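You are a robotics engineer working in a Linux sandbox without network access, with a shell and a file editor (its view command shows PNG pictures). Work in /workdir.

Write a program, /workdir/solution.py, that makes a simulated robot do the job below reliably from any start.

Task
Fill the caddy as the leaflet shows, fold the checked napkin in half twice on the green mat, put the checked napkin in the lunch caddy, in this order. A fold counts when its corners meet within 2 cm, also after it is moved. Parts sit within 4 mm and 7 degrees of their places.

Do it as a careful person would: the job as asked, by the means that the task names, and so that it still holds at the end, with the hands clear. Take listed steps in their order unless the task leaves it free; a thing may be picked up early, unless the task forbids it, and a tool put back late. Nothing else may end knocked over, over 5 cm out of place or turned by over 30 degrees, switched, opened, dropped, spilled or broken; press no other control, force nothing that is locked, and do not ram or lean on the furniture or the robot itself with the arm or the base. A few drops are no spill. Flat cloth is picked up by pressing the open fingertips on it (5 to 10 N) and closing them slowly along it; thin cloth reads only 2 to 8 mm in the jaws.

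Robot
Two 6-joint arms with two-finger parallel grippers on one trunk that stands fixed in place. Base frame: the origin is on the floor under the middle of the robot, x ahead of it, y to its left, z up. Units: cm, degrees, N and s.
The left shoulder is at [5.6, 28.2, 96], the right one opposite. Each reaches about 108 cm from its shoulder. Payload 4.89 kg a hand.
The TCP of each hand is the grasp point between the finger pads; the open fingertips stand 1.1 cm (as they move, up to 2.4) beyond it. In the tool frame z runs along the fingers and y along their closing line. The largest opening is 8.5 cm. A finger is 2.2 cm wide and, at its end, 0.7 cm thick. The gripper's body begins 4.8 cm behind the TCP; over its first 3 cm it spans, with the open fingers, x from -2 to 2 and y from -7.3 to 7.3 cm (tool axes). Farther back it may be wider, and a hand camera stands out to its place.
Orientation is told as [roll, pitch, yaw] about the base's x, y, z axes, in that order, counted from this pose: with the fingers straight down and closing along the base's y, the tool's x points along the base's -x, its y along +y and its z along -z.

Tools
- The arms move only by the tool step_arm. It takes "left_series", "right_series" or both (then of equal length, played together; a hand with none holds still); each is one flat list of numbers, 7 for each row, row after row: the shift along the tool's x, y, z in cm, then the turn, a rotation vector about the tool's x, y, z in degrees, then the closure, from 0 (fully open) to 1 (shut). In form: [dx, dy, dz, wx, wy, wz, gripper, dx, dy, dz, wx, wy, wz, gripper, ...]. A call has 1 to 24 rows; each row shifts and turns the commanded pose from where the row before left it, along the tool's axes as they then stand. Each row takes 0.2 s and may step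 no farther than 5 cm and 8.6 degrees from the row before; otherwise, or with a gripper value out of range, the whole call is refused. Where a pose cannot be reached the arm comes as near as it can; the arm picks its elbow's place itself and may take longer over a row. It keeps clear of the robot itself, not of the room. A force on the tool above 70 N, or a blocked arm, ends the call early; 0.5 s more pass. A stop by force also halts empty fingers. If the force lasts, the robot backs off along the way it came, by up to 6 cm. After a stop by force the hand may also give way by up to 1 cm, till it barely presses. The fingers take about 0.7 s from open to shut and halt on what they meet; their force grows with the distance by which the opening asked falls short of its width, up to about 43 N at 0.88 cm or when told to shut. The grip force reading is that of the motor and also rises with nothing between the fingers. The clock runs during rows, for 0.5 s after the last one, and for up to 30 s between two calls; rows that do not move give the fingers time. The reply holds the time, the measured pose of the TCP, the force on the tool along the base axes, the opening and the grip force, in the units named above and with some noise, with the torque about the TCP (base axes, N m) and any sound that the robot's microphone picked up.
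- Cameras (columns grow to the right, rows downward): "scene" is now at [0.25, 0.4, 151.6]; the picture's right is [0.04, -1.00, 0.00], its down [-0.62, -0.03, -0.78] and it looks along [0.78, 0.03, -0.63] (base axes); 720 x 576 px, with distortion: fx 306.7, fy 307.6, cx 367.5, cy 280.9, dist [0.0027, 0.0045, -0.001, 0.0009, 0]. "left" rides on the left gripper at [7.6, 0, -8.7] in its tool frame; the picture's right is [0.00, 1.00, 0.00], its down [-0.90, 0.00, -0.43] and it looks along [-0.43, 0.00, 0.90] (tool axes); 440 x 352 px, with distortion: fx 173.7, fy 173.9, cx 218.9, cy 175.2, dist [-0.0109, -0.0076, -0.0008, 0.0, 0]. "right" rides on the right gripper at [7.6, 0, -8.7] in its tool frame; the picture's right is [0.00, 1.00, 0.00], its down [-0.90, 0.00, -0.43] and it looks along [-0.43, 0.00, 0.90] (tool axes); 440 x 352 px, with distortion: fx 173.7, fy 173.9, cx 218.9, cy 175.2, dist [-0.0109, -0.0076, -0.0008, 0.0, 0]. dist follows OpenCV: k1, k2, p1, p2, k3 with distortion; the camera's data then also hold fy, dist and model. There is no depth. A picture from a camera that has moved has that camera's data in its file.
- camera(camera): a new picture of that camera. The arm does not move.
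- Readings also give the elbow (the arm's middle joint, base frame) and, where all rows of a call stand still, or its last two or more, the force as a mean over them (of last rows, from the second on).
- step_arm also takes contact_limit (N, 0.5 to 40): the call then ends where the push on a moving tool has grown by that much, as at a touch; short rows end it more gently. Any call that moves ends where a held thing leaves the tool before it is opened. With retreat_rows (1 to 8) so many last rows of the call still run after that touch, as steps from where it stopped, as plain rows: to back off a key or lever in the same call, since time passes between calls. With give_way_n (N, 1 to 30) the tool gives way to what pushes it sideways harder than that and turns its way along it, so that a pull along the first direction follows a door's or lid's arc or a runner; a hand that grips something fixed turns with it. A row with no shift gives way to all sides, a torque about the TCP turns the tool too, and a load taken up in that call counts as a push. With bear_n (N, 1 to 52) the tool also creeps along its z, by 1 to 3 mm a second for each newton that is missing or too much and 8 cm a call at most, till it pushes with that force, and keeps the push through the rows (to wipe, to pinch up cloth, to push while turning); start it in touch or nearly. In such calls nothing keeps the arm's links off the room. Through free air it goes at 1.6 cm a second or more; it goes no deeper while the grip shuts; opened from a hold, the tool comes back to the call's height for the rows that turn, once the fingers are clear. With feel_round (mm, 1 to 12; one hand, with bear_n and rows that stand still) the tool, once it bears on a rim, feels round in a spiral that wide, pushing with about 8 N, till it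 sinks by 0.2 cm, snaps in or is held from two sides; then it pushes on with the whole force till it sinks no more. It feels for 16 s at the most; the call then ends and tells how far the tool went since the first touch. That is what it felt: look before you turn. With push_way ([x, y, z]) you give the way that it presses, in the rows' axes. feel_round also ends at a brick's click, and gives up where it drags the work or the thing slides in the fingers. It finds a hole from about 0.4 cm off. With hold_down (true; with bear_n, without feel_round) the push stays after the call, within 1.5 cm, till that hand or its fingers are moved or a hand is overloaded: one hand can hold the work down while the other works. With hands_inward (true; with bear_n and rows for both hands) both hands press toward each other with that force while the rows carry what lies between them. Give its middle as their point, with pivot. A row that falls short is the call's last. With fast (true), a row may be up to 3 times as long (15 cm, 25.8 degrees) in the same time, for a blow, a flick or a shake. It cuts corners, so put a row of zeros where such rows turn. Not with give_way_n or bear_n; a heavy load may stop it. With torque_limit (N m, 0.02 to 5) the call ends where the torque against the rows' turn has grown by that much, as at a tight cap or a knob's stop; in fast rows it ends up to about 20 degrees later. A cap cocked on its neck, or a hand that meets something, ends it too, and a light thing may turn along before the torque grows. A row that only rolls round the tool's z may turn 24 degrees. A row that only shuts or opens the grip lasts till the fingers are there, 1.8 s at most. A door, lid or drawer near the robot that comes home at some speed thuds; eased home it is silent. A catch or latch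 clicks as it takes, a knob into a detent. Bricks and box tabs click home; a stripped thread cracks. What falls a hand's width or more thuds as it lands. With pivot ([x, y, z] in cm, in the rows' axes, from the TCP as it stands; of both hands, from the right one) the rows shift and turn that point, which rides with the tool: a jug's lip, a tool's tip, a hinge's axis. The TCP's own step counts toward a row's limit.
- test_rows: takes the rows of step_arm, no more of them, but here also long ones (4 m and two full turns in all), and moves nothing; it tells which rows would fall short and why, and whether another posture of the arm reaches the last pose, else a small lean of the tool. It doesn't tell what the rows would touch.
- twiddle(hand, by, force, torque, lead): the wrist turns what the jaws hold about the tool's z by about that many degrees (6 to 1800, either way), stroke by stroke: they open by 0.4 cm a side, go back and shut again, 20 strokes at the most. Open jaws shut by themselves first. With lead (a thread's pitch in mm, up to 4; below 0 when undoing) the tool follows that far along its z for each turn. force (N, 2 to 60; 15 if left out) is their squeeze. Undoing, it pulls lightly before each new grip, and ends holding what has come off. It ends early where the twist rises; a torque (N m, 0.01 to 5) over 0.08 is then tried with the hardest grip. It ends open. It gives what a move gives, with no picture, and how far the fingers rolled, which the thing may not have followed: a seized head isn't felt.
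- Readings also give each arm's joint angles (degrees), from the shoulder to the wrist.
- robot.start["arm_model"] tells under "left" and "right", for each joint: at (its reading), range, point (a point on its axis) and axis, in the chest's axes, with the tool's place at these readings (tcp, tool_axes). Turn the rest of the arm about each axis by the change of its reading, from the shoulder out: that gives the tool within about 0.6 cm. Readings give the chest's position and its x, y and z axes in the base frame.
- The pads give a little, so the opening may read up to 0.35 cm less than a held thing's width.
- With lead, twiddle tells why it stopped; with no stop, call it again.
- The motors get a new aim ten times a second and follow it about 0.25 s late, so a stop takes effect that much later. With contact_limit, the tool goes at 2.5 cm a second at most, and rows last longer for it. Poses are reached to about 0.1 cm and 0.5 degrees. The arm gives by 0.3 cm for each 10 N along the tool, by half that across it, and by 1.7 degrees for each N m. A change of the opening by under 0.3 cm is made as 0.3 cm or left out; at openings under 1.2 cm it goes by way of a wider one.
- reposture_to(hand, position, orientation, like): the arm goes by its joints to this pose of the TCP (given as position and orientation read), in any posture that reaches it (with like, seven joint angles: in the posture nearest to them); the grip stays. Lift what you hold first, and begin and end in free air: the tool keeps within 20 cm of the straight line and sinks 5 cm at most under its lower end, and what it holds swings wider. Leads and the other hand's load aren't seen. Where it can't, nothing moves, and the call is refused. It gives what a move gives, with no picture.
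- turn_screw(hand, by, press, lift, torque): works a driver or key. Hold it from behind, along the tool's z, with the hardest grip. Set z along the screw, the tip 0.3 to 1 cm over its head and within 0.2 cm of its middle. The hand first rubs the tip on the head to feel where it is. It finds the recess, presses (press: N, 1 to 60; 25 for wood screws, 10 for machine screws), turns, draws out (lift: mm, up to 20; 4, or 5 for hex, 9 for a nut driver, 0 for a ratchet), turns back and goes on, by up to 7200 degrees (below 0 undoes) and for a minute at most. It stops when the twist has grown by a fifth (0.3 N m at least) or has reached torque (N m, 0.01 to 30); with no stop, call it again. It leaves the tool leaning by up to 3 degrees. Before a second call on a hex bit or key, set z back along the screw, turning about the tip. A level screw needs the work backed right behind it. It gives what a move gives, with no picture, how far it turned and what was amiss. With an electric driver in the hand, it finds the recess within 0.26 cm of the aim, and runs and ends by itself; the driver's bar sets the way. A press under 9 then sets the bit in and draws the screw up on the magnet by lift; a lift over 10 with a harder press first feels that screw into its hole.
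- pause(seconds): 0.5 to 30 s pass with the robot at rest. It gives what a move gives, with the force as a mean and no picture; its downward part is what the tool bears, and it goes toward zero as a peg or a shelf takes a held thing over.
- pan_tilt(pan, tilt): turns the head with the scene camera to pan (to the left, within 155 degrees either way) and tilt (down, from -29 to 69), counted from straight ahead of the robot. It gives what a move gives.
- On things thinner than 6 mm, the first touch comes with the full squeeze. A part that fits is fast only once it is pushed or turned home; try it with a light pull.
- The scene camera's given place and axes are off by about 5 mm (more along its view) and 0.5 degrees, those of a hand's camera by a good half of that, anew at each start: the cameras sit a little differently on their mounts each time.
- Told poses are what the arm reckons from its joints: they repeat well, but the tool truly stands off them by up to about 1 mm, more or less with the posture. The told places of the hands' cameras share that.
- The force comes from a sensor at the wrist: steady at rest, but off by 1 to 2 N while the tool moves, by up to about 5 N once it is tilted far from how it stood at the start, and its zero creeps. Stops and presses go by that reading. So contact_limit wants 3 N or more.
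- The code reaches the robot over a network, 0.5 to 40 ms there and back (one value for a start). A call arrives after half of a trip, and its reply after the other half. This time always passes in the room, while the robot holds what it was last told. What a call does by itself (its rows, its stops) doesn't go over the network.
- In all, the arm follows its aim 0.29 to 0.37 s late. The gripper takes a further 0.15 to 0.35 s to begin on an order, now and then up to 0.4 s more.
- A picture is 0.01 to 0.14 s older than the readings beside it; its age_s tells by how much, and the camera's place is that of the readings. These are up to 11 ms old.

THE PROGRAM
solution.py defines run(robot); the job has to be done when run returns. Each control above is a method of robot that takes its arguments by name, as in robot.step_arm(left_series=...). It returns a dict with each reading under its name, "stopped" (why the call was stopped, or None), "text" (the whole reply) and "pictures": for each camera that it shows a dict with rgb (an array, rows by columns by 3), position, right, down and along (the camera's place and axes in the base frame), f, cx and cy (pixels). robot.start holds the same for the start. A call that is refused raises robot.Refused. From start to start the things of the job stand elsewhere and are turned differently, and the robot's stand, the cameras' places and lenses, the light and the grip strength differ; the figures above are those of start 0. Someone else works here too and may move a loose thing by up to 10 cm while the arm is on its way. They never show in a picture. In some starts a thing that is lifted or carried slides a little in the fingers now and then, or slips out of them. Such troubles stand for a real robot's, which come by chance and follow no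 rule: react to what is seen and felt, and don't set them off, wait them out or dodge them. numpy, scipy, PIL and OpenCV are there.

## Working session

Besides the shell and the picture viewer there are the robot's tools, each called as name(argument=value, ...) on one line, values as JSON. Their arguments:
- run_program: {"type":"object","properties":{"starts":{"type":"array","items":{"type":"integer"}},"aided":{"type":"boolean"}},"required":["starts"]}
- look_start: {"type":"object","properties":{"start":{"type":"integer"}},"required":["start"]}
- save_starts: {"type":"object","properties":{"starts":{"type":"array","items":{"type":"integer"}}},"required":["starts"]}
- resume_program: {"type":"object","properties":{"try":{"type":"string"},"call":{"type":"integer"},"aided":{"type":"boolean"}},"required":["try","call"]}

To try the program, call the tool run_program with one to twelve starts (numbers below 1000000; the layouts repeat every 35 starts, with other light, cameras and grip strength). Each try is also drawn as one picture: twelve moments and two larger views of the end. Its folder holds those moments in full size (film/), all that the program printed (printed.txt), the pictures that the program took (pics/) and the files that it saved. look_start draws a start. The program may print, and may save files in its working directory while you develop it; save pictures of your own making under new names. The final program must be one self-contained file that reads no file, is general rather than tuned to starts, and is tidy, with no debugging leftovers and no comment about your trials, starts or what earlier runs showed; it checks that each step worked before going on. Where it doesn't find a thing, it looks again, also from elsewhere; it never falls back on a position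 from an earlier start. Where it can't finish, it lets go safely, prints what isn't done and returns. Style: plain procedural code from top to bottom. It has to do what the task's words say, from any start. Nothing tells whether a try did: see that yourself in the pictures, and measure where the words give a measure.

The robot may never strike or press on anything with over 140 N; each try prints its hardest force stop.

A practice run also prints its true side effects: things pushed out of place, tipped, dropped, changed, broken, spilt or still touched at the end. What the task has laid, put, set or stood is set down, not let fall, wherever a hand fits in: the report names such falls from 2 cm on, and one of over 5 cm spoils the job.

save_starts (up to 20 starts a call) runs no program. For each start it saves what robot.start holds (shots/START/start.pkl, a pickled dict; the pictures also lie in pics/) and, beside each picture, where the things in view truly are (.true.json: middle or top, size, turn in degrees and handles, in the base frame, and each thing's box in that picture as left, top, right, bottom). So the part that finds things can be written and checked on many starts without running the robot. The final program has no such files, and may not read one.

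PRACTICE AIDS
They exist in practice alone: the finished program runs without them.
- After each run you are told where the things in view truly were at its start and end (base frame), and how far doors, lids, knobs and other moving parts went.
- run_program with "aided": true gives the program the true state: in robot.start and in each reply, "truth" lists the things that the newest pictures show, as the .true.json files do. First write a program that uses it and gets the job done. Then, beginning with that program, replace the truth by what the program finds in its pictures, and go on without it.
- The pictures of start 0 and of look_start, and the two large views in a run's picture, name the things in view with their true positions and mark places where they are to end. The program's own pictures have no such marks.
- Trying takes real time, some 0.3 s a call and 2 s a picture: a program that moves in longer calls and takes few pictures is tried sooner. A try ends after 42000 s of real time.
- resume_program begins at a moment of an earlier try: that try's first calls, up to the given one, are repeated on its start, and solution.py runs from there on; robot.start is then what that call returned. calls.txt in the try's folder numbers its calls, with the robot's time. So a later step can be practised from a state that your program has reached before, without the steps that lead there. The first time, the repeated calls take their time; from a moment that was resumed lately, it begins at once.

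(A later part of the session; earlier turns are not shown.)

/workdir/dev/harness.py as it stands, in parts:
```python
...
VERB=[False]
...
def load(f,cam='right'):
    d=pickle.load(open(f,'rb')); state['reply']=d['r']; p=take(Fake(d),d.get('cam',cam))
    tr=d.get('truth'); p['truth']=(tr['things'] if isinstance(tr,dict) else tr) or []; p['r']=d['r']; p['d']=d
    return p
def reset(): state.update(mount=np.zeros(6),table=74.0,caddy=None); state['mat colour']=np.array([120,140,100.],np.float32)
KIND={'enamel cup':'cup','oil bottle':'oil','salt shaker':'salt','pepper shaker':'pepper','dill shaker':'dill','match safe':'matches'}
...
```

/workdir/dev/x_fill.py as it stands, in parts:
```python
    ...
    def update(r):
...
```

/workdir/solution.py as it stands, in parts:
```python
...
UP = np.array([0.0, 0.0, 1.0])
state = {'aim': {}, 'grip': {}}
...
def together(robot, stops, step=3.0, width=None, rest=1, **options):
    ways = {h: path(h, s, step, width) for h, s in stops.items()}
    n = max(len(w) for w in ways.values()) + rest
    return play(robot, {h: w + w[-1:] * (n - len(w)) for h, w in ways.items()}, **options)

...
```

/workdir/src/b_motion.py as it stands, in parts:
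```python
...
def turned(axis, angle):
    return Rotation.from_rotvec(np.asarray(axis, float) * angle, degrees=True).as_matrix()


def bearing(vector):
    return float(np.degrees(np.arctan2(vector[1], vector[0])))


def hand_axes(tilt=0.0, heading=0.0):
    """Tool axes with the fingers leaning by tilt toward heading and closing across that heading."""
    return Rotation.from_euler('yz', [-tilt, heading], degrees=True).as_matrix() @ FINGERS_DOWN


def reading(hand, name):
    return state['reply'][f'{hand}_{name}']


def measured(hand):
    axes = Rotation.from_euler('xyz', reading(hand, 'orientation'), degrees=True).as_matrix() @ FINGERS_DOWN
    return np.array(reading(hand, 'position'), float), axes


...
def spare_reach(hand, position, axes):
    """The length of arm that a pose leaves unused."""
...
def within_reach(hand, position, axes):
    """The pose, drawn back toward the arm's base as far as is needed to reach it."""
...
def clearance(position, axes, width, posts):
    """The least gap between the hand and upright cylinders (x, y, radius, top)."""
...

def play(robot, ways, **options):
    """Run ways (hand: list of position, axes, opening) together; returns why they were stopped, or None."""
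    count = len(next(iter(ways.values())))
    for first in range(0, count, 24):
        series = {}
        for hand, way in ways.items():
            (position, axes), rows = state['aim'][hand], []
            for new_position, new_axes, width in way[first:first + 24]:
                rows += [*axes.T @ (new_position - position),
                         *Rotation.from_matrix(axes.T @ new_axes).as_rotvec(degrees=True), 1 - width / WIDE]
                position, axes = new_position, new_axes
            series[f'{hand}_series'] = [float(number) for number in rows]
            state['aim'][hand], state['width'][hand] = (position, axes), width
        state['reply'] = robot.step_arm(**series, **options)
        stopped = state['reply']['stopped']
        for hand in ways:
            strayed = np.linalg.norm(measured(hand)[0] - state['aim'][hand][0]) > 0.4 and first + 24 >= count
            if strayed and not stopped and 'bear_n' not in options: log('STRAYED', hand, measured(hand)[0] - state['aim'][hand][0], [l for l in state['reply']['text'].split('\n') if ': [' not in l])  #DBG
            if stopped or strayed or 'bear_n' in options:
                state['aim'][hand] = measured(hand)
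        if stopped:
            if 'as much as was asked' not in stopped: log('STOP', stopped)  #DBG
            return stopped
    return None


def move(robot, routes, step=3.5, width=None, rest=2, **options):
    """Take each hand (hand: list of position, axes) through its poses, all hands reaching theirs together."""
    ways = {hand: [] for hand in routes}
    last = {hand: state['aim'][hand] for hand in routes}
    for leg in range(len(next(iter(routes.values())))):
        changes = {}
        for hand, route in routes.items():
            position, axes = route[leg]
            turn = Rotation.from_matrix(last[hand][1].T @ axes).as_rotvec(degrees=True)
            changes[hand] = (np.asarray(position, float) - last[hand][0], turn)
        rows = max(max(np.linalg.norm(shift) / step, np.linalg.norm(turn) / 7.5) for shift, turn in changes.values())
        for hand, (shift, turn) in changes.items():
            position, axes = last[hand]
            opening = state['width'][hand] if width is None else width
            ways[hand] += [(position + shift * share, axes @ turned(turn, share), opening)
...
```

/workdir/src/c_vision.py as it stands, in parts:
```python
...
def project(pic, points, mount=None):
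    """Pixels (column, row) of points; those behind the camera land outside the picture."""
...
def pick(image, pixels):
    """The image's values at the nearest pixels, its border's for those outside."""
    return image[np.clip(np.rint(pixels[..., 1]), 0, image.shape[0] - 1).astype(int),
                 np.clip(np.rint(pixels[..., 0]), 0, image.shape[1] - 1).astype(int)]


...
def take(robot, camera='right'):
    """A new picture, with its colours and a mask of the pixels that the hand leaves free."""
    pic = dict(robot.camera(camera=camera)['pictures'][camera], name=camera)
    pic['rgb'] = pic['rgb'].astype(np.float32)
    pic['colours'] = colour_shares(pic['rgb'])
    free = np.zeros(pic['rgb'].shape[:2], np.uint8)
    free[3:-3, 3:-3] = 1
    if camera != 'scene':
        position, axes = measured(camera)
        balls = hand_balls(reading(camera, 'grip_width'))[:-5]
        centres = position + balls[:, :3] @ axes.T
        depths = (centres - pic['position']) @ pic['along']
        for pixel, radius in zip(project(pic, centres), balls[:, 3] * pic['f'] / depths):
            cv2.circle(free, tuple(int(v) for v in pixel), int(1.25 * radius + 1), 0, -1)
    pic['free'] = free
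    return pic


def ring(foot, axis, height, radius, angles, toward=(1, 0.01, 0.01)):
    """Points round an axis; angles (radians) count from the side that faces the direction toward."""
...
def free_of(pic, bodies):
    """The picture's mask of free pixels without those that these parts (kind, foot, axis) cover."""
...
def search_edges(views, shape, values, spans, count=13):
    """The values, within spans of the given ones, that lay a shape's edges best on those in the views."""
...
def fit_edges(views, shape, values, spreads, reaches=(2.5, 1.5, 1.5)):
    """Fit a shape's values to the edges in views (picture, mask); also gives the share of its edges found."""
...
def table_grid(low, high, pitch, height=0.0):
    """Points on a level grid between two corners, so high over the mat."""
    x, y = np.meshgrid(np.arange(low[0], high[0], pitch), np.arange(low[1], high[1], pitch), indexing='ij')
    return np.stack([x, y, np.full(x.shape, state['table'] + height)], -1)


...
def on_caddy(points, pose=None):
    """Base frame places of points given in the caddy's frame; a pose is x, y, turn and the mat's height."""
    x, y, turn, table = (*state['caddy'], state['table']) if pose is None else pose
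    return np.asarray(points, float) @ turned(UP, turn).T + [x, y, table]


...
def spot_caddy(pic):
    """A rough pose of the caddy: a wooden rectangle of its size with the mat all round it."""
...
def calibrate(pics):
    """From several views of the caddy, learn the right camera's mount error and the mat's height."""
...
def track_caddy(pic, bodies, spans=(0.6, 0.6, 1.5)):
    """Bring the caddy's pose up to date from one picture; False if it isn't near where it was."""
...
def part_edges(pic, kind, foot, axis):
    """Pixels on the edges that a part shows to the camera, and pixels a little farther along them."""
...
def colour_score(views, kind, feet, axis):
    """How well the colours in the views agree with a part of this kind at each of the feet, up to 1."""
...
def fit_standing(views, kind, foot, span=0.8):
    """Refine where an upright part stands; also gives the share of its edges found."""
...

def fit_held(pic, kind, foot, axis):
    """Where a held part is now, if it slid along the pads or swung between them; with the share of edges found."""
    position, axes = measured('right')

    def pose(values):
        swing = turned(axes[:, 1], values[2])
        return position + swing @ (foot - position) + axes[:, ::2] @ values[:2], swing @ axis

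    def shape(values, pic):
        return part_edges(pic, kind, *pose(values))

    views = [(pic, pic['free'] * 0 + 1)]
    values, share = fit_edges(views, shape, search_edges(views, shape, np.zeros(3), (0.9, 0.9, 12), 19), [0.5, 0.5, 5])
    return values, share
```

```bash
cd /workdir; python - <<'E'
s=open('src/b_motion.py').read()
a=s.index("def play(")
s=s[:a]+'''def play(robot, ways, **options):
    """Run ways (hand: list of position, axes, opening) together; returns why they were stopped, or None."""
    last = {hand: measured(hand) for hand in ways}
    for first in range(0, len(next(iter(ways.values()))), 24):
        series = {}
        for hand, way in ways.items():
            rows = []
            for position, axes, width in way[first:first + 24]:
                here, here_axes = last[hand]
                rows += [*here_axes.T @ (position - here),
                         *Rotation.from_matrix(here_axes.T @ axes).as_rotvec(degrees=True), 1 - width / WIDE]
                last[hand], state['width'][hand] = (position, axes), width
            series[f'{hand}_series'] = [float(number) for number in rows]
        state['reply'] = robot.step_arm(**series, **options)
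        if state['reply']['stopped']:
            if 'as much as was asked' not in state['reply']['stopped']: log('STOP', state['reply']['stopped'])  #DBG
            return state['reply']['stopped']
    for hand in ways:  #DBG
        if 'bear_n' not in options and np.linalg.norm(measured(hand)[0] - last[hand][0]) > 0.5: log('STRAYED', hand, measured(hand)[0] - last[hand][0], [l for l in state['reply']['text'].split('\\n') if ': [' not in l and len(l) > 40])  #DBG
    return None


def move(robot, routes, step=3.5, width=None, rest=1, **options):
    """Take each hand through its poses (hand: list of position, axes), all hands reaching theirs together."""
    ways = {hand: [] for hand in routes}
    last = {hand: measured(hand) for hand in routes}
    for poses in zip(*routes.values()):
        changes = {hand: (np.asarray(position, float) - last[hand][0],
                          Rotation.from_matrix(last[hand][1].T @ axes).as_rotvec(degrees=True))
                   for hand, (position, axes) in zip(routes, poses)}
        rows = max(max(np.linalg.norm(offset) / step, np.linalg.norm(turn) / 7.5) for offset, turn in changes.values())
        for hand, (offset, turn) in changes.items():
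            position, axes = last[hand]
            opening = state['width'][hand] if width is None else width
            ways[hand] += [(position + offset * share, axes @ turned(turn, share), opening)
                           for share in np.linspace(0, 1, int(rows) + 2)[1:]]
            last[hand] = ways[hand][-1][:2]
    return play(robot, {hand: way + way[-1:] * rest for hand, way in ways.items()}, **options)


def shift(robot, hands, offset, **options):
    """Move the hands by an offset without turning them."""
    return move(robot, {hand: [(measured(hand)[0] + offset, measured(hand)[1])] for hand in hands}, **options)


def set_jaws(robot, hands, widths, **options):
    return play(robot, {hand: [(*measured(hand), width) for width in widths] for hand in hands}, **options)


def travel(robot, hand, position, axes, width=None, height=15.0):
    """Go to a pose with an empty hand, at a height over the mat that clears everything on it."""
    here, here_axes = measured(hand)
    position, axes = within_reach(hand, position, axes)
    height += state['table']
    if here[2] < height - 1:
        move(robot, {hand: [within_reach(hand, [*here[:2], height], here_axes)]}, step=3.0, rest=0)
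    route = [within_reach(hand, [*position[:2], height], axes)] if position[2] < height - 1 else []
    move(robot, {hand: route + [(position, axes)]}, step=4.0, width=width, rest=2)
    if np.linalg.norm(measured(hand)[0] - position) > 0.5:
        move(robot, {hand: [(position, axes)]})
'''
open('src/b_motion.py','w').write(s)

s=open('src/c_vision.py').read()
s=s.replace("int(1.25 * radius + 1)","int(1.25 * radius + (4 if radius > 13 else 1))")
a=s.index("def fit_held")
s=s[:a]+'''def fit_held(pic, kind, foot, axis):
    """The foot and axis of a held part, which may have slid along itself or swung between the pads."""
    position, axes = measured('right')

    def pose(values):
        swing = turned(axes[:, 1], values[1])
        return position + swing @ (foot + values[0] * axis - position), swing @ axis

    def shape(values, pic):
        return part_edges(pic, kind, *pose(values))

    views = [(pic, pic['free'])]
    values, share = fit_edges(views, shape, [0, 0], [0.3, 3])
    other, other_share = fit_edges(views, shape, search_edges(views, shape, np.zeros(2), (1.5, 15), 31), [0.3, 3])
    log('held', kind, values, share, other, other_share)  #DBG
    if other_share > share + 0.12:
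        values, share = other, other_share
    if share < 0.35:
        return None
    return (foot, axis) if abs(values[0]) < 0.3 and abs(values[1]) < 2.5 else pose(values)


def resting_height(points):
    """How high over the mat a thing at these places rests: on the mat, in the tray or on the block."""
    local = (points - on_caddy([0, 0, 0])) @ turned(UP, state['caddy'][2])
    within = (np.abs(local[..., :2]) < CADDY_HALF).all(-1)
    return within * np.where(local[..., 0] > BLOCK_FRONT, BLOCK_TOP, FLOOR)


def views_of(pics, foot, bodies):
    """The pictures with masks of what neither the hand nor these other parts hide of a part at foot."""
    return [(pic, free_of(pic, [body for body in bodies if 1.0 < np.linalg.norm(body[1][:2] - foot[:2]) and
                                np.linalg.norm(body[1] - pic['position']) < np.linalg.norm(foot - pic['position'])]))
            for pic in pics]


def find_parts(pics, wanted, known):
    """Upright parts (kind, foot, axis) of the wanted kinds that the pictures show, other than the known ones."""
    grid = table_grid(state['caddy'][:2] - [28, 42], state['caddy'][:2] + [28, 48], 0.5)
    grid[..., 2] += resting_height(grid)
    views = [(pic, pic['free']) for pic in pics]
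    candidates = []
    for kind in set(wanted):
        score = colour_score(views, kind, grid, UP)
        for _, foot, _ in known:
            score[np.linalg.norm(grid[..., :2] - foot[:2], axis=-1) < 3] = 0
        for _ in range(wanted.count(kind) + 3):
            rough = grid.reshape(-1, 3)[score.argmax()]
            if score.max() > 0.35:
                foot, share = fit_standing(views, kind, rough)
                candidates.append((share * colour_score(views, kind, foot, UP), kind, foot))
            score[np.linalg.norm(grid - rough, axis=-1) < 2.5] = 0
    found = []
    for worth, kind, foot in sorted(candidates, key=lambda candidate: -candidate[0]):
        crowded = any(np.linalg.norm(foot[:2] - other[:2]) < PARTS[kind]['radius'] + PARTS[name]['radius'] - 0.6
                      for name, other, _ in found + known)
        taken = worth > 0.27 and not crowded and [name for name, _, _ in found].count(kind) < wanted.count(kind)  #DBG
        if taken or worth > 0.15: log('  cand', kind, foot, worth, 'TAKEN' if taken else '')  #DBG
        if worth > 0.27 and not crowded and [name for name, _, _ in found].count(kind) < wanted.count(kind):
            found.append((kind, foot, UP))
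    return found
'''
open('src/c_vision.py','w').write(s)
E
cat > src/d_fill.py <<'E'


# ---------------------------------------------------------------- filling the caddy

def seat_of(hole, level):
    return on_caddy([*HOLES[hole][:2], level])


def seated_bodies():
    return [(kind, seat_of(hole, level), UP) for kind, hole, level in LEAFLET[:state['seated']]]


def posts_of(bodies):
    """Upright cylinders (x, y, radius, top) that stand for the caddy and these parts."""
    length, width = CADDY_HALF - 0.4
    wall = [(x, y, RIM) for x in np.arange(-length, BLOCK_FRONT, 1) for y in (-width, width)]
    wall += [(-length, y, RIM) for y in np.arange(-width, width, 1)]
    block = [(x, y, BLOCK_TOP) for x in np.linspace(BLOCK_FRONT + 2, length - 1.6, 4) for y in np.linspace(-9.3, 9.3, 7)]
    posts = [(x, y, 0.5, top) for x, y, top in on_caddy(wall)] + [(x, y, 2.0, top) for x, y, top in on_caddy(block)]
    for kind, foot, axis in bodies:
        part = PARTS[kind]
        posts.append((*foot[:2], part['radius'], foot[2] + part['height']))
    return np.array(posts)


def look_from(robot, place, tilt, heading):
    """A picture from the right hand at a place in the caddy's frame."""
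    travel(robot, 'right', on_caddy(place), hand_axes(tilt, heading + state['caddy'][2]), WIDE)
    return take(robot)


def find_caddy(robot):
    """Look over the table, from one place after another, till the caddy is found."""
    for y in (-13, -35, 10, 30):
        travel(robot, 'right', [74, y, state['table'] + 30], hand_axes(5))
        pic = take(robot)
        rough = spot_caddy(pic)
        if rough is not None:
            state['caddy'] = rough
            if track_caddy(pic, seated_bodies(), (1.5, 1.5, 3)):
                return True
    return False


def learn_camera(robot):
    """Calibrate the right camera on the caddy's holes; gives the pictures taken, or None."""
    views = [((-6, 0, 28), 5, 0), ((6, 0, 20), 18, 0), ((9, -7, 17), 25, -55), ((10, 0, 15), 38, 5), ((8, 6, 17), 25, 70)]
    for _ in range(3):
        if find_caddy(robot):
            pics = [look_from(robot, *view) for view in views]
            if calibrate(pics) and all(track_caddy(pic, []) for pic in pics[:2]):
                return pics[:1]
    return None


def survey(robot, pics=()):
    """Find the parts that are still to be seated, from more and more places while some are missing."""
    wanted = [kind for kind, _, _ in LEAFLET[state['seated']:]]
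    pics = list(pics) or [look_from(robot, (-6, 0, 28), 5, 0)]
    if not track_caddy(pics[0], seated_bodies()):
        if not find_caddy(robot):
            return
        pics = [look_from(robot, (-6, 0, 28), 5, 0)]
    rounds = [[((-8, -20, 22), 18, 10), ((-8, 18, 22), 22, 25)],
              [((-16, 24, 20), 15, -10), ((-16, 0, 20), 15, 0), ((-16, -26, 20), 15, 10)],
              [((4, -24, 20), 25, 10), ((4, 22, 20), 35, 20)]]
    for views in rounds:
        pics += [look_from(robot, *view) for view in views]
        state['loose'] = find_parts(pics, wanted, seated_bodies())
        if len(state['loose']) == len(wanted):
            break
    report_loose()  #DBG


def plan_grasp(kind, seat):
    """The loose part of this kind, and the tilt and headings to pick and to seat it, that leave the most room."""
    part, best = PARTS[kind], (0.1, None)
    around_seat = posts_of([body for body in seated_bodies() if np.linalg.norm(body[1][:2] - seat[:2]) > 1])

    def options(foot, tilt, slack, posts):
        grasp = foot + UP * part['hold']
        top = np.array([*grasp[:2], state['table'] + part['hold'] + 11.5])
        return [(clearance(grasp, axes, 2 * part['radius'] + slack, posts), heading)
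                for heading in range(-80, 111, 5) for axes in [hand_axes(tilt, heading)]
                if min(spare_reach('right', grasp, axes), spare_reach('right', top, axes)) > 0.8]

    for tilt in (20, 26, 32, 38):
        seatings = [option for option in options(seat, tilt, 0.9, around_seat) if -50 <= option[1] <= 65]
        if not seatings:
            continue
        seat_room, seat_heading = max(seatings, key=lambda option: min(option[0], 1.2) - 0.002 * abs(option[1] - 10))
        for index, (name, foot, _) in enumerate(state['loose']):
            if name == kind:
                others = posts_of(seated_bodies() + state['loose'][:index] + state['loose'][index + 1:])
                for room, heading in options(foot, tilt, 1.8, others):
                    worth = min(seat_room, room, 1.2) + 0.2 * min(room, 2) - 0.002 * (abs(heading - seat_heading) + tilt - 20)
                    if worth > best[0]:
                        best = (worth, (index, tilt, heading, seat_heading))
    return best[1]


def still_there(pic, index, span):
    """Where a loose part stands by this picture, or None if it isn't at its place any more."""
    kind, foot, axis = state['loose'][index]
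    views = views_of([pic], foot, state['loose'] + seated_bodies())
    foot, share = fit_standing(views, kind, foot, span)
    colour = colour_score(views, kind, foot, axis)
    log('there', kind, foot - state['loose'][index][1], share, colour)  #DBG
    return foot if share > 0.4 and colour > 0.3 else None


def others_moved(pic, index):
    """Whether a part near the one to be picked has left the place where the picture should show it."""
    for kind, foot, axis in state['loose']:
        if 1 < np.linalg.norm(foot - state['loose'][index][1]) < 18:
            views = views_of([pic], foot, state['loose'] + seated_bodies())
            pixels = part_edges(pic, kind, foot, axis)[0]
            oblique = np.linalg.norm(foot[:2] - pic['position'][:2]) > 9
            if oblique and pick(views[0][1], pixels).mean() > 0.9 and colour_score(views, kind, foot, axis) < 0.15:
                log('OTHER MOVED', kind, foot)  #DBG
                return True
    return False


def holding(kind):
    return reading('right', 'grip_width') > 2 * PARTS[kind]['radius'] - 0.55 and reading('right', 'gripper_force') > 5


def pick_up(robot, index, axes):
    """Grasp a loose part; gives its foot and axis in the tool's frame, or None if it wasn't there to grasp."""
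    kind, foot, _ = state['loose'][index]
    part = PARTS[kind]
    travel(robot, 'right', [*foot[:2], state['table'] + part['hold'] + 10.5], axes, 2 * part['radius'] + 1.8)
    pic = take(robot)
    foot = still_there(pic, index, 0.8)
    if foot is None or others_moved(pic, index):
        return None
    for _ in range(2):
        state['loose'][index] = (kind, foot, UP)
        if move(robot, {'right': [(foot + UP * part['hold'], axes)]}, step=1.0, contact_limit=10):
            return None
        foot = still_there(take(robot), index, 0.5)
        if foot is None:
            return None
        if np.linalg.norm(foot + UP * part['hold'] - measured('right')[0]) < 0.35:
            break
    set_jaws(robot, ['right'], [2 * part['radius'] - 0.7])
    log('grip', reading('right', 'grip_width'), reading('right', 'gripper_force'))  #DBG
    if not holding(kind):
        set_jaws(robot, ['right'], [2 * part['radius'] + 1.8])
        return None
    del state['loose'][index]
    position, axes = measured('right')
    return (axes.T @ (foot - position)) * [1, 0, 1], axes.T @ UP


def carrying_pose(grasp, foot, heading):
    """The hand's pose that holds a part, with this foot and axis in the tool's frame, upright at foot."""
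    axes = hand_axes(np.degrees(np.arctan2(-grasp[1][0], -grasp[1][2])), heading)
    return foot - axes @ grasp[0], axes


def held_pose(grasp):
    position, axes = measured('right')
    return position + axes @ grasp[0], axes @ grasp[1]


def carry(robot, kind, grasp, goal, heading):
    """Lift the held part over what stands in its way and bring it over goal; False if it was lost."""
    foot = held_pose(grasp)[0]
    heading_now = bearing(np.cross(measured('right')[1][:, 1], UP))
    posts = posts_of(seated_bodies() + state['loose'])
    way = np.linspace([*foot[:2], heading_now], [*goal[:2], heading], 16)
    gaps = np.linalg.norm(way[:, None, :2] - posts[:, :2], axis=2).min(0) - posts[:, 2] - PARTS[kind]['radius']
    height = max(posts[gaps < 1.5, 3].max(initial=0) + 1.5, goal[2] + 1.5, foot[2])
    while min(clearance(*carrying_pose(grasp, np.array([x, y, height]), turn), state['width']['right'] + 0.7, posts)
              for x, y, turn in way) < 1.0:
        height += 0.5
    route = [carrying_pose(grasp, np.array([*spot[:2], height]), turn) for spot, turn in ((foot, heading_now), (goal, heading))]
    log('carry', kind, 'height', height - state['table'])  #DBG
    return not (move(robot, {'right': route[:1]}, step=1.5, rest=0) or move(robot, {'right': route[1:]}, step=3.0, rest=2)) and holding(kind)


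def lower(robot, grasp, goal, heading, depth):
    """Lower the held part toward goal, the last depth by touch; gives how far short of goal it stopped."""
    over = carrying_pose(grasp, goal + UP * (depth + 0.6), heading)
    move(robot, {'right': [over]}, step=1.5, contact_limit=6)
    if np.linalg.norm(measured('right')[0] - over[0]) < 0.5:
        move(robot, {'right': [over]}, rest=0) if np.linalg.norm((measured('right')[0] - over[0])[:2]) > 0.06 else None
        move(robot, {'right': [carrying_pose(grasp, goal - UP * 0.5, heading)]}, step=0.25, rest=0, contact_limit=5)
    return held_pose(grasp)[0][2] - goal[2]


def release(robot, kind):
    set_jaws(robot, ['right'], [2 * PARTS[kind]['radius'] + 0.9])
    position, axes = measured('right')
    move(robot, {'right': [within_reach('right', [*position[:2], state['table'] + 17], axes)]}, step=2.5, rest=2)


def free_spot(kind, grasp, heading):
    """The place on the mat beside the caddy that has the most room for a held part and the hand."""
    posts = posts_of(seated_bodies() + state['loose'])
    spots = on_caddy([(x, side * y, 0) for x in range(-14, 1, 2) for y in range(16, 27, 2) for side in (-1, 1)])

    def room(spot):
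        pose = carrying_pose(grasp, spot, heading)
        beside = (np.linalg.norm(posts[:, :2] - spot[:2], axis=1) - posts[:, 2]).min() - PARTS[kind]['radius']
        return min(beside, clearance(*pose, 2 * PARTS[kind]['radius'] + 1.8, posts), spare_reach('right', pose[0] + UP * 11, pose[1]))

    return max(spots, key=room)


def set_aside(robot, kind, grasp, heading):
    """Stand the held part on a free place of the mat."""
    spot = free_spot(kind, grasp, heading)
    log('SET ASIDE', kind, spot)  #DBG
    if carry(robot, kind, grasp, spot, heading):
        lower(robot, grasp, spot, heading, 2.0)
    release(robot, kind)


def insert(robot, grasp, heading, kind, hole, level):
    """Put the held part in its place; True once it has gone all the way down and has been let go."""
    depth = BLOCK_TOP - FLOOR if level == FLOOR else 0.9
    ahead = turned(UP, heading)[:, 0]
    if not carry(robot, kind, grasp, seat_of(hole, level) + UP * (depth + 1.0), heading):
        return False
    for nudge in (0, 0, 0.2, -0.2, 0.4, -0.4):
        pic = take(robot)
        pose = fit_held(pic, kind, *held_pose(grasp))
        if pose is None or not track_caddy(pic, seated_bodies() + [(kind, *pose)]):
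            break
        position, axes = measured('right')
        grasp = (axes.T @ (pose[0] - position), axes.T @ pose[1])
        seat = seat_of(hole, level) + nudge * ahead
        if spare_reach('right', *carrying_pose(grasp, seat + UP * (depth + 1.5), heading)) < 0.3:
            break
        short = lower(robot, grasp, seat, heading, depth)
        log('lowered', kind, 'short', short, reading('right', 'force'), reading('right', 'grip_width'))  #DBG
        if short < 0.4 * depth + 0.1 or not holding(kind):
            release(robot, kind)
            return True
        shift(robot, ['right'], UP * 1.5, step=1.0, rest=2)
    if holding(kind):
        set_aside(robot, kind, grasp, heading)
    return False


def sits_right(pic, kind, hole, level):
    """Whether the picture shows a part at its place in the caddy."""
    seat = seat_of(hole, level)
    views = views_of([pic], seat, seated_bodies())
    sunk = project(pic, ring(seat, UP, BLOCK_TOP - FLOOR if level == FLOOR else 0.9, PARTS[kind]['radius'], np.arange(12) * np.pi / 6))
    foot, share = fit_standing(views, kind, seat, 0.4)
    log('sits', kind, foot - seat, share)  #DBG
    return share > 0.3 and np.linalg.norm(foot - seat) < 0.5


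def fill_caddy(robot):
    """Seat the parts in the leaflet's order; True if all of them sit."""
    pics = learn_camera(robot)
    if pics is None:
        return False
    survey(robot, pics)
    for kind, hole, level in LEAFLET:
        for _ in range(6):
            plan = plan_grasp(kind, seat_of(hole, level))
            log('PLAN', kind, plan and (state['loose'][plan[0]][1], plan[1:]))  #DBG
            if plan is not None:
                index, tilt, heading, seat_heading = plan
                grasp = pick_up(robot, index, hand_axes(tilt, heading))
                if grasp is not None and insert(robot, grasp, seat_heading, kind, hole, level):
                    if sits_right(take(robot), kind, hole, level):
                        state['seated'] += 1
                        break
            robot.pause(seconds=2)
            log('RETRY', kind)  #DBG
            survey(robot)
        else:
            return False
    return True
E
cat > src/z_run.py <<'E'


def run(robot):
    state.update({'reply': robot.start, 'width': {hand: WIDE for hand in HANDS}, 'mount': np.zeros(6), 'table': 74.0,
                  'mat colour': np.array([120, 145, 105], np.float32), 'seated': 0, 'loose': []})
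    move(robot, {'left': [([58, 50, 104], hand_axes())]})
    if not fill_caddy(robot):
        print('Not done: the caddy is not filled.')
        return
E
cat > dev/hooks.py <<'E'


# ---- development hooks
import pickle as _pickle, time as _time
np.set_printoptions(precision=2, suppress=True, linewidth=200)
_KIND = {'enamel cup': 'cup', 'oil bottle': 'oil', 'salt shaker': 'salt', 'pepper shaker': 'pepper', 'dill shaker': 'dill', 'match safe': 'matches'}
_dev = {'calls': 0, 'truth': [], 'file': None}
def _fmt(a):
    if isinstance(a, (float, np.floating)): return f'{a:.2f}'
    if isinstance(a, (tuple, list)): return '(' + ' '.join(_fmt(b) for b in a) + ')'
    return str(a)
def log(*a):
    with open('log.txt', 'a') as f: f.write(f"{_dev['calls']:3d} {state['reply'].get('time_s', 0):6.1f} " + ' '.join(_fmt(b) for b in a) + '\n')
def report_loose():
    log('LOOSE', [(k, f[:2], a[2]) for k, f, a in state['loose']])
class _Proxy:
    def __init__(s, robot): s.r = robot; s.start = robot.start; s.Refused = robot.Refused
    def __getattr__(s, name):
        def call(**k):
            _dev['calls'] += 1
            r = getattr(s.r, name)(**k)
            if name == 'camera':
                tr = r.get('truth'); tr = (tr['things'] if isinstance(tr, dict) else tr) or []
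                _dev['truth'] = tr
                _pickle.dump({'pic': r['pictures'][k['camera']], 'cam': k['camera'], 'truth': tr, 'state': {a: b for a, b in state.items() if a != 'reply'},
                              'r': {a: b for a, b in state['reply'].items() if a not in ('pictures', 'truth')}}, open(f"c{_dev['calls']:03d}.pkl", 'wb'))
                for t in tr:
                    if t['name'] in _KIND and 'centre' in t and k['camera'] == 'right':
                        p, A = measured('right'); d = np.array(t['centre']) - p
                        if np.linalg.norm(d) < 5.5 or t['tilt'] > 2: log('   true', _KIND[t['name']], t['centre'], 'rel', d, 'tilt', t['tilt'], 'yaw', t['yaw'])
                    if t['name'] == 'checked napkin' and state['seated'] == 9:
                        c = np.array(t['own_corners']); dd = lambda i, j: float(np.linalg.norm(c[i] - c[j]))
                        log('   true napkin', t['own_corners'], 'top', t['top_z'], 'open', t['lies_open'], 'pairs', dd(0, 3), dd(1, 2), 'all', max(dd(i, j) for i in range(4) for j in range(4)))
            else:
                heard = [l for l in r.get('text', '').split('\n') if 'thud' in l or 'click' in l or 'sound' in l]
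                if heard: log('HEARD', heard)
            return r
        return call
_run = run
def run(robot):
    t = _time.time()
    try: _run(_Proxy(robot))
    finally: log('END real', _time.time() - t)
E
cat > dev/mk.sh <<'E'
#!/bin/bash
# mk.sh dev [extra files] | final
cd /workdir
if [ "$1" = final ]; then cat src/[a-z]_*.py | grep -v '#DBG' > solution.py; else shift; cat src/[a-z]_*.py "$@" dev/hooks.py > solution.py; fi
python -m py_compile solution.py && wc -l solution.py
E
cat >> dev/harness.py <<'E'
def report_loose(): log('LOOSE',[(k,f[:2].round(2)) for k,f,a in state['loose']])
def truth_parts(p): return [(KIND[t['name']],np.array(t['centre'])-UP*PARTS[KIND[t['name']]]['height']/2) for t in p['truth'] if t['name'] in KIND and 'centre' in t]
def loadc(f):
    d=pickle.load(open(f,'rb')); state.update(d['state']); return load(f)
E
cat > dev/t8.py <<'E'
exec(open('/workdir/dev/harness.py').read())
for s in (4,1,11,18):
    VERB[0]=False; reset(); state.update(seated=0,loose=[]); P=[load(f'runs/013_start{s}/v{i}.pkl') for i in range(9)]
    state['caddy']=spot_caddy(P[0]); track_caddy(P[0],[],(1.2,1.2,3)); calibrate(P[:5]); VERB[0]=s==1
    t=time.time(); state['loose']=find_parts([P[0],P[5],P[7]],[k for k,_,_ in LEAFLET],[]); print(s,len(state['loose']),time.time()-t)
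    tp=truth_parts(P[0]); print([round(float(min(np.linalg.norm((f-g)[:2]) for kk,g in tp if kk==k)),2) for k,f,a in state['loose']])
    t=time.time(); pl=plan_grasp('cup',seat_of('left cup',FLOOR)); print(pl,time.time()-t)
    A=hand_axes(26,30); g=(A.T@(-UP*5),A.T@UP); print(np.abs(carrying_pose(g,np.zeros(3),30)[1]-A).max(), bearing(np.cross(A[:,1],UP)))
E
python dev/t8.py
```

```text
4 9 2.9428346157073975
[0.15, 0.16, 0.19, 0.22, 0.22, 0.13, 0.2, 0.16, 0.25]
(1, 38, 10, 10) 0.44078755378723145
0.0 29.999999999999993
  cand oil [ 80.83 -32.07  73.94] 0.7459855495485798 TAKEN
  cand cup [68.58 12.1  73.94] 0.6422041202937941 TAKEN
  cand matches [ 73.46 -38.45  73.94] 0.6010033486608052 TAKEN
  cand pepper [88.24  6.24 73.94] 0.531578204466462 TAKEN
  cand cup [75.6   3.45 73.94] 0.4812830630009735 TAKEN
  cand dill [74.77 10.59 73.94] 0.46539971817632786 TAKEN
  cand salt [66.38  2.77 73.94] 0.45915681087265464 TAKEN
  cand cup [ 74.02 -30.59  73.94] 0.4436501482137099 TAKEN
  cand cup [ 82.02 -38.95  73.94] 0.38696777218491124 TAKEN
  cand matches [88.35 -4.93 76.84] 0.22171823121746922 
  cand matches [107.41 -28.44  73.94] 0.21921002678157614 
  cand salt [94.23  7.71 73.94] 0.2060335261865164 
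  cand cup [76.41  5.2  73.94] 0.1597281276103195 
1 9 2.652106523513794
[0.04, 0.08, 0.08, 0.15, 0.11, 0.07, 0.09, 0.12, 0.05]
(1, 20, 20, 10) 0.45773959159851074
0.0 29.999999999999993
11 9 3.3175129890441895
[0.12, 0.03, 0.13, 0.12, 0.07, 0.16, 0.1, 0.15, 0.17]
(0, 20, 10, 10) 0.7045838832855225
0.0 29.999999999999993
18 9 2.8730051517486572
[0.17, 0.16, 0.24, 0.08, 0.13, 0.12, 0.14, 0.13, 0.2]
(0, 38, 10, 10) 0.37751054763793945
0.0 29.999999999999993
```

```bash
cd /workdir; dev/mk.sh dev
```

```text
857 solution.py
```

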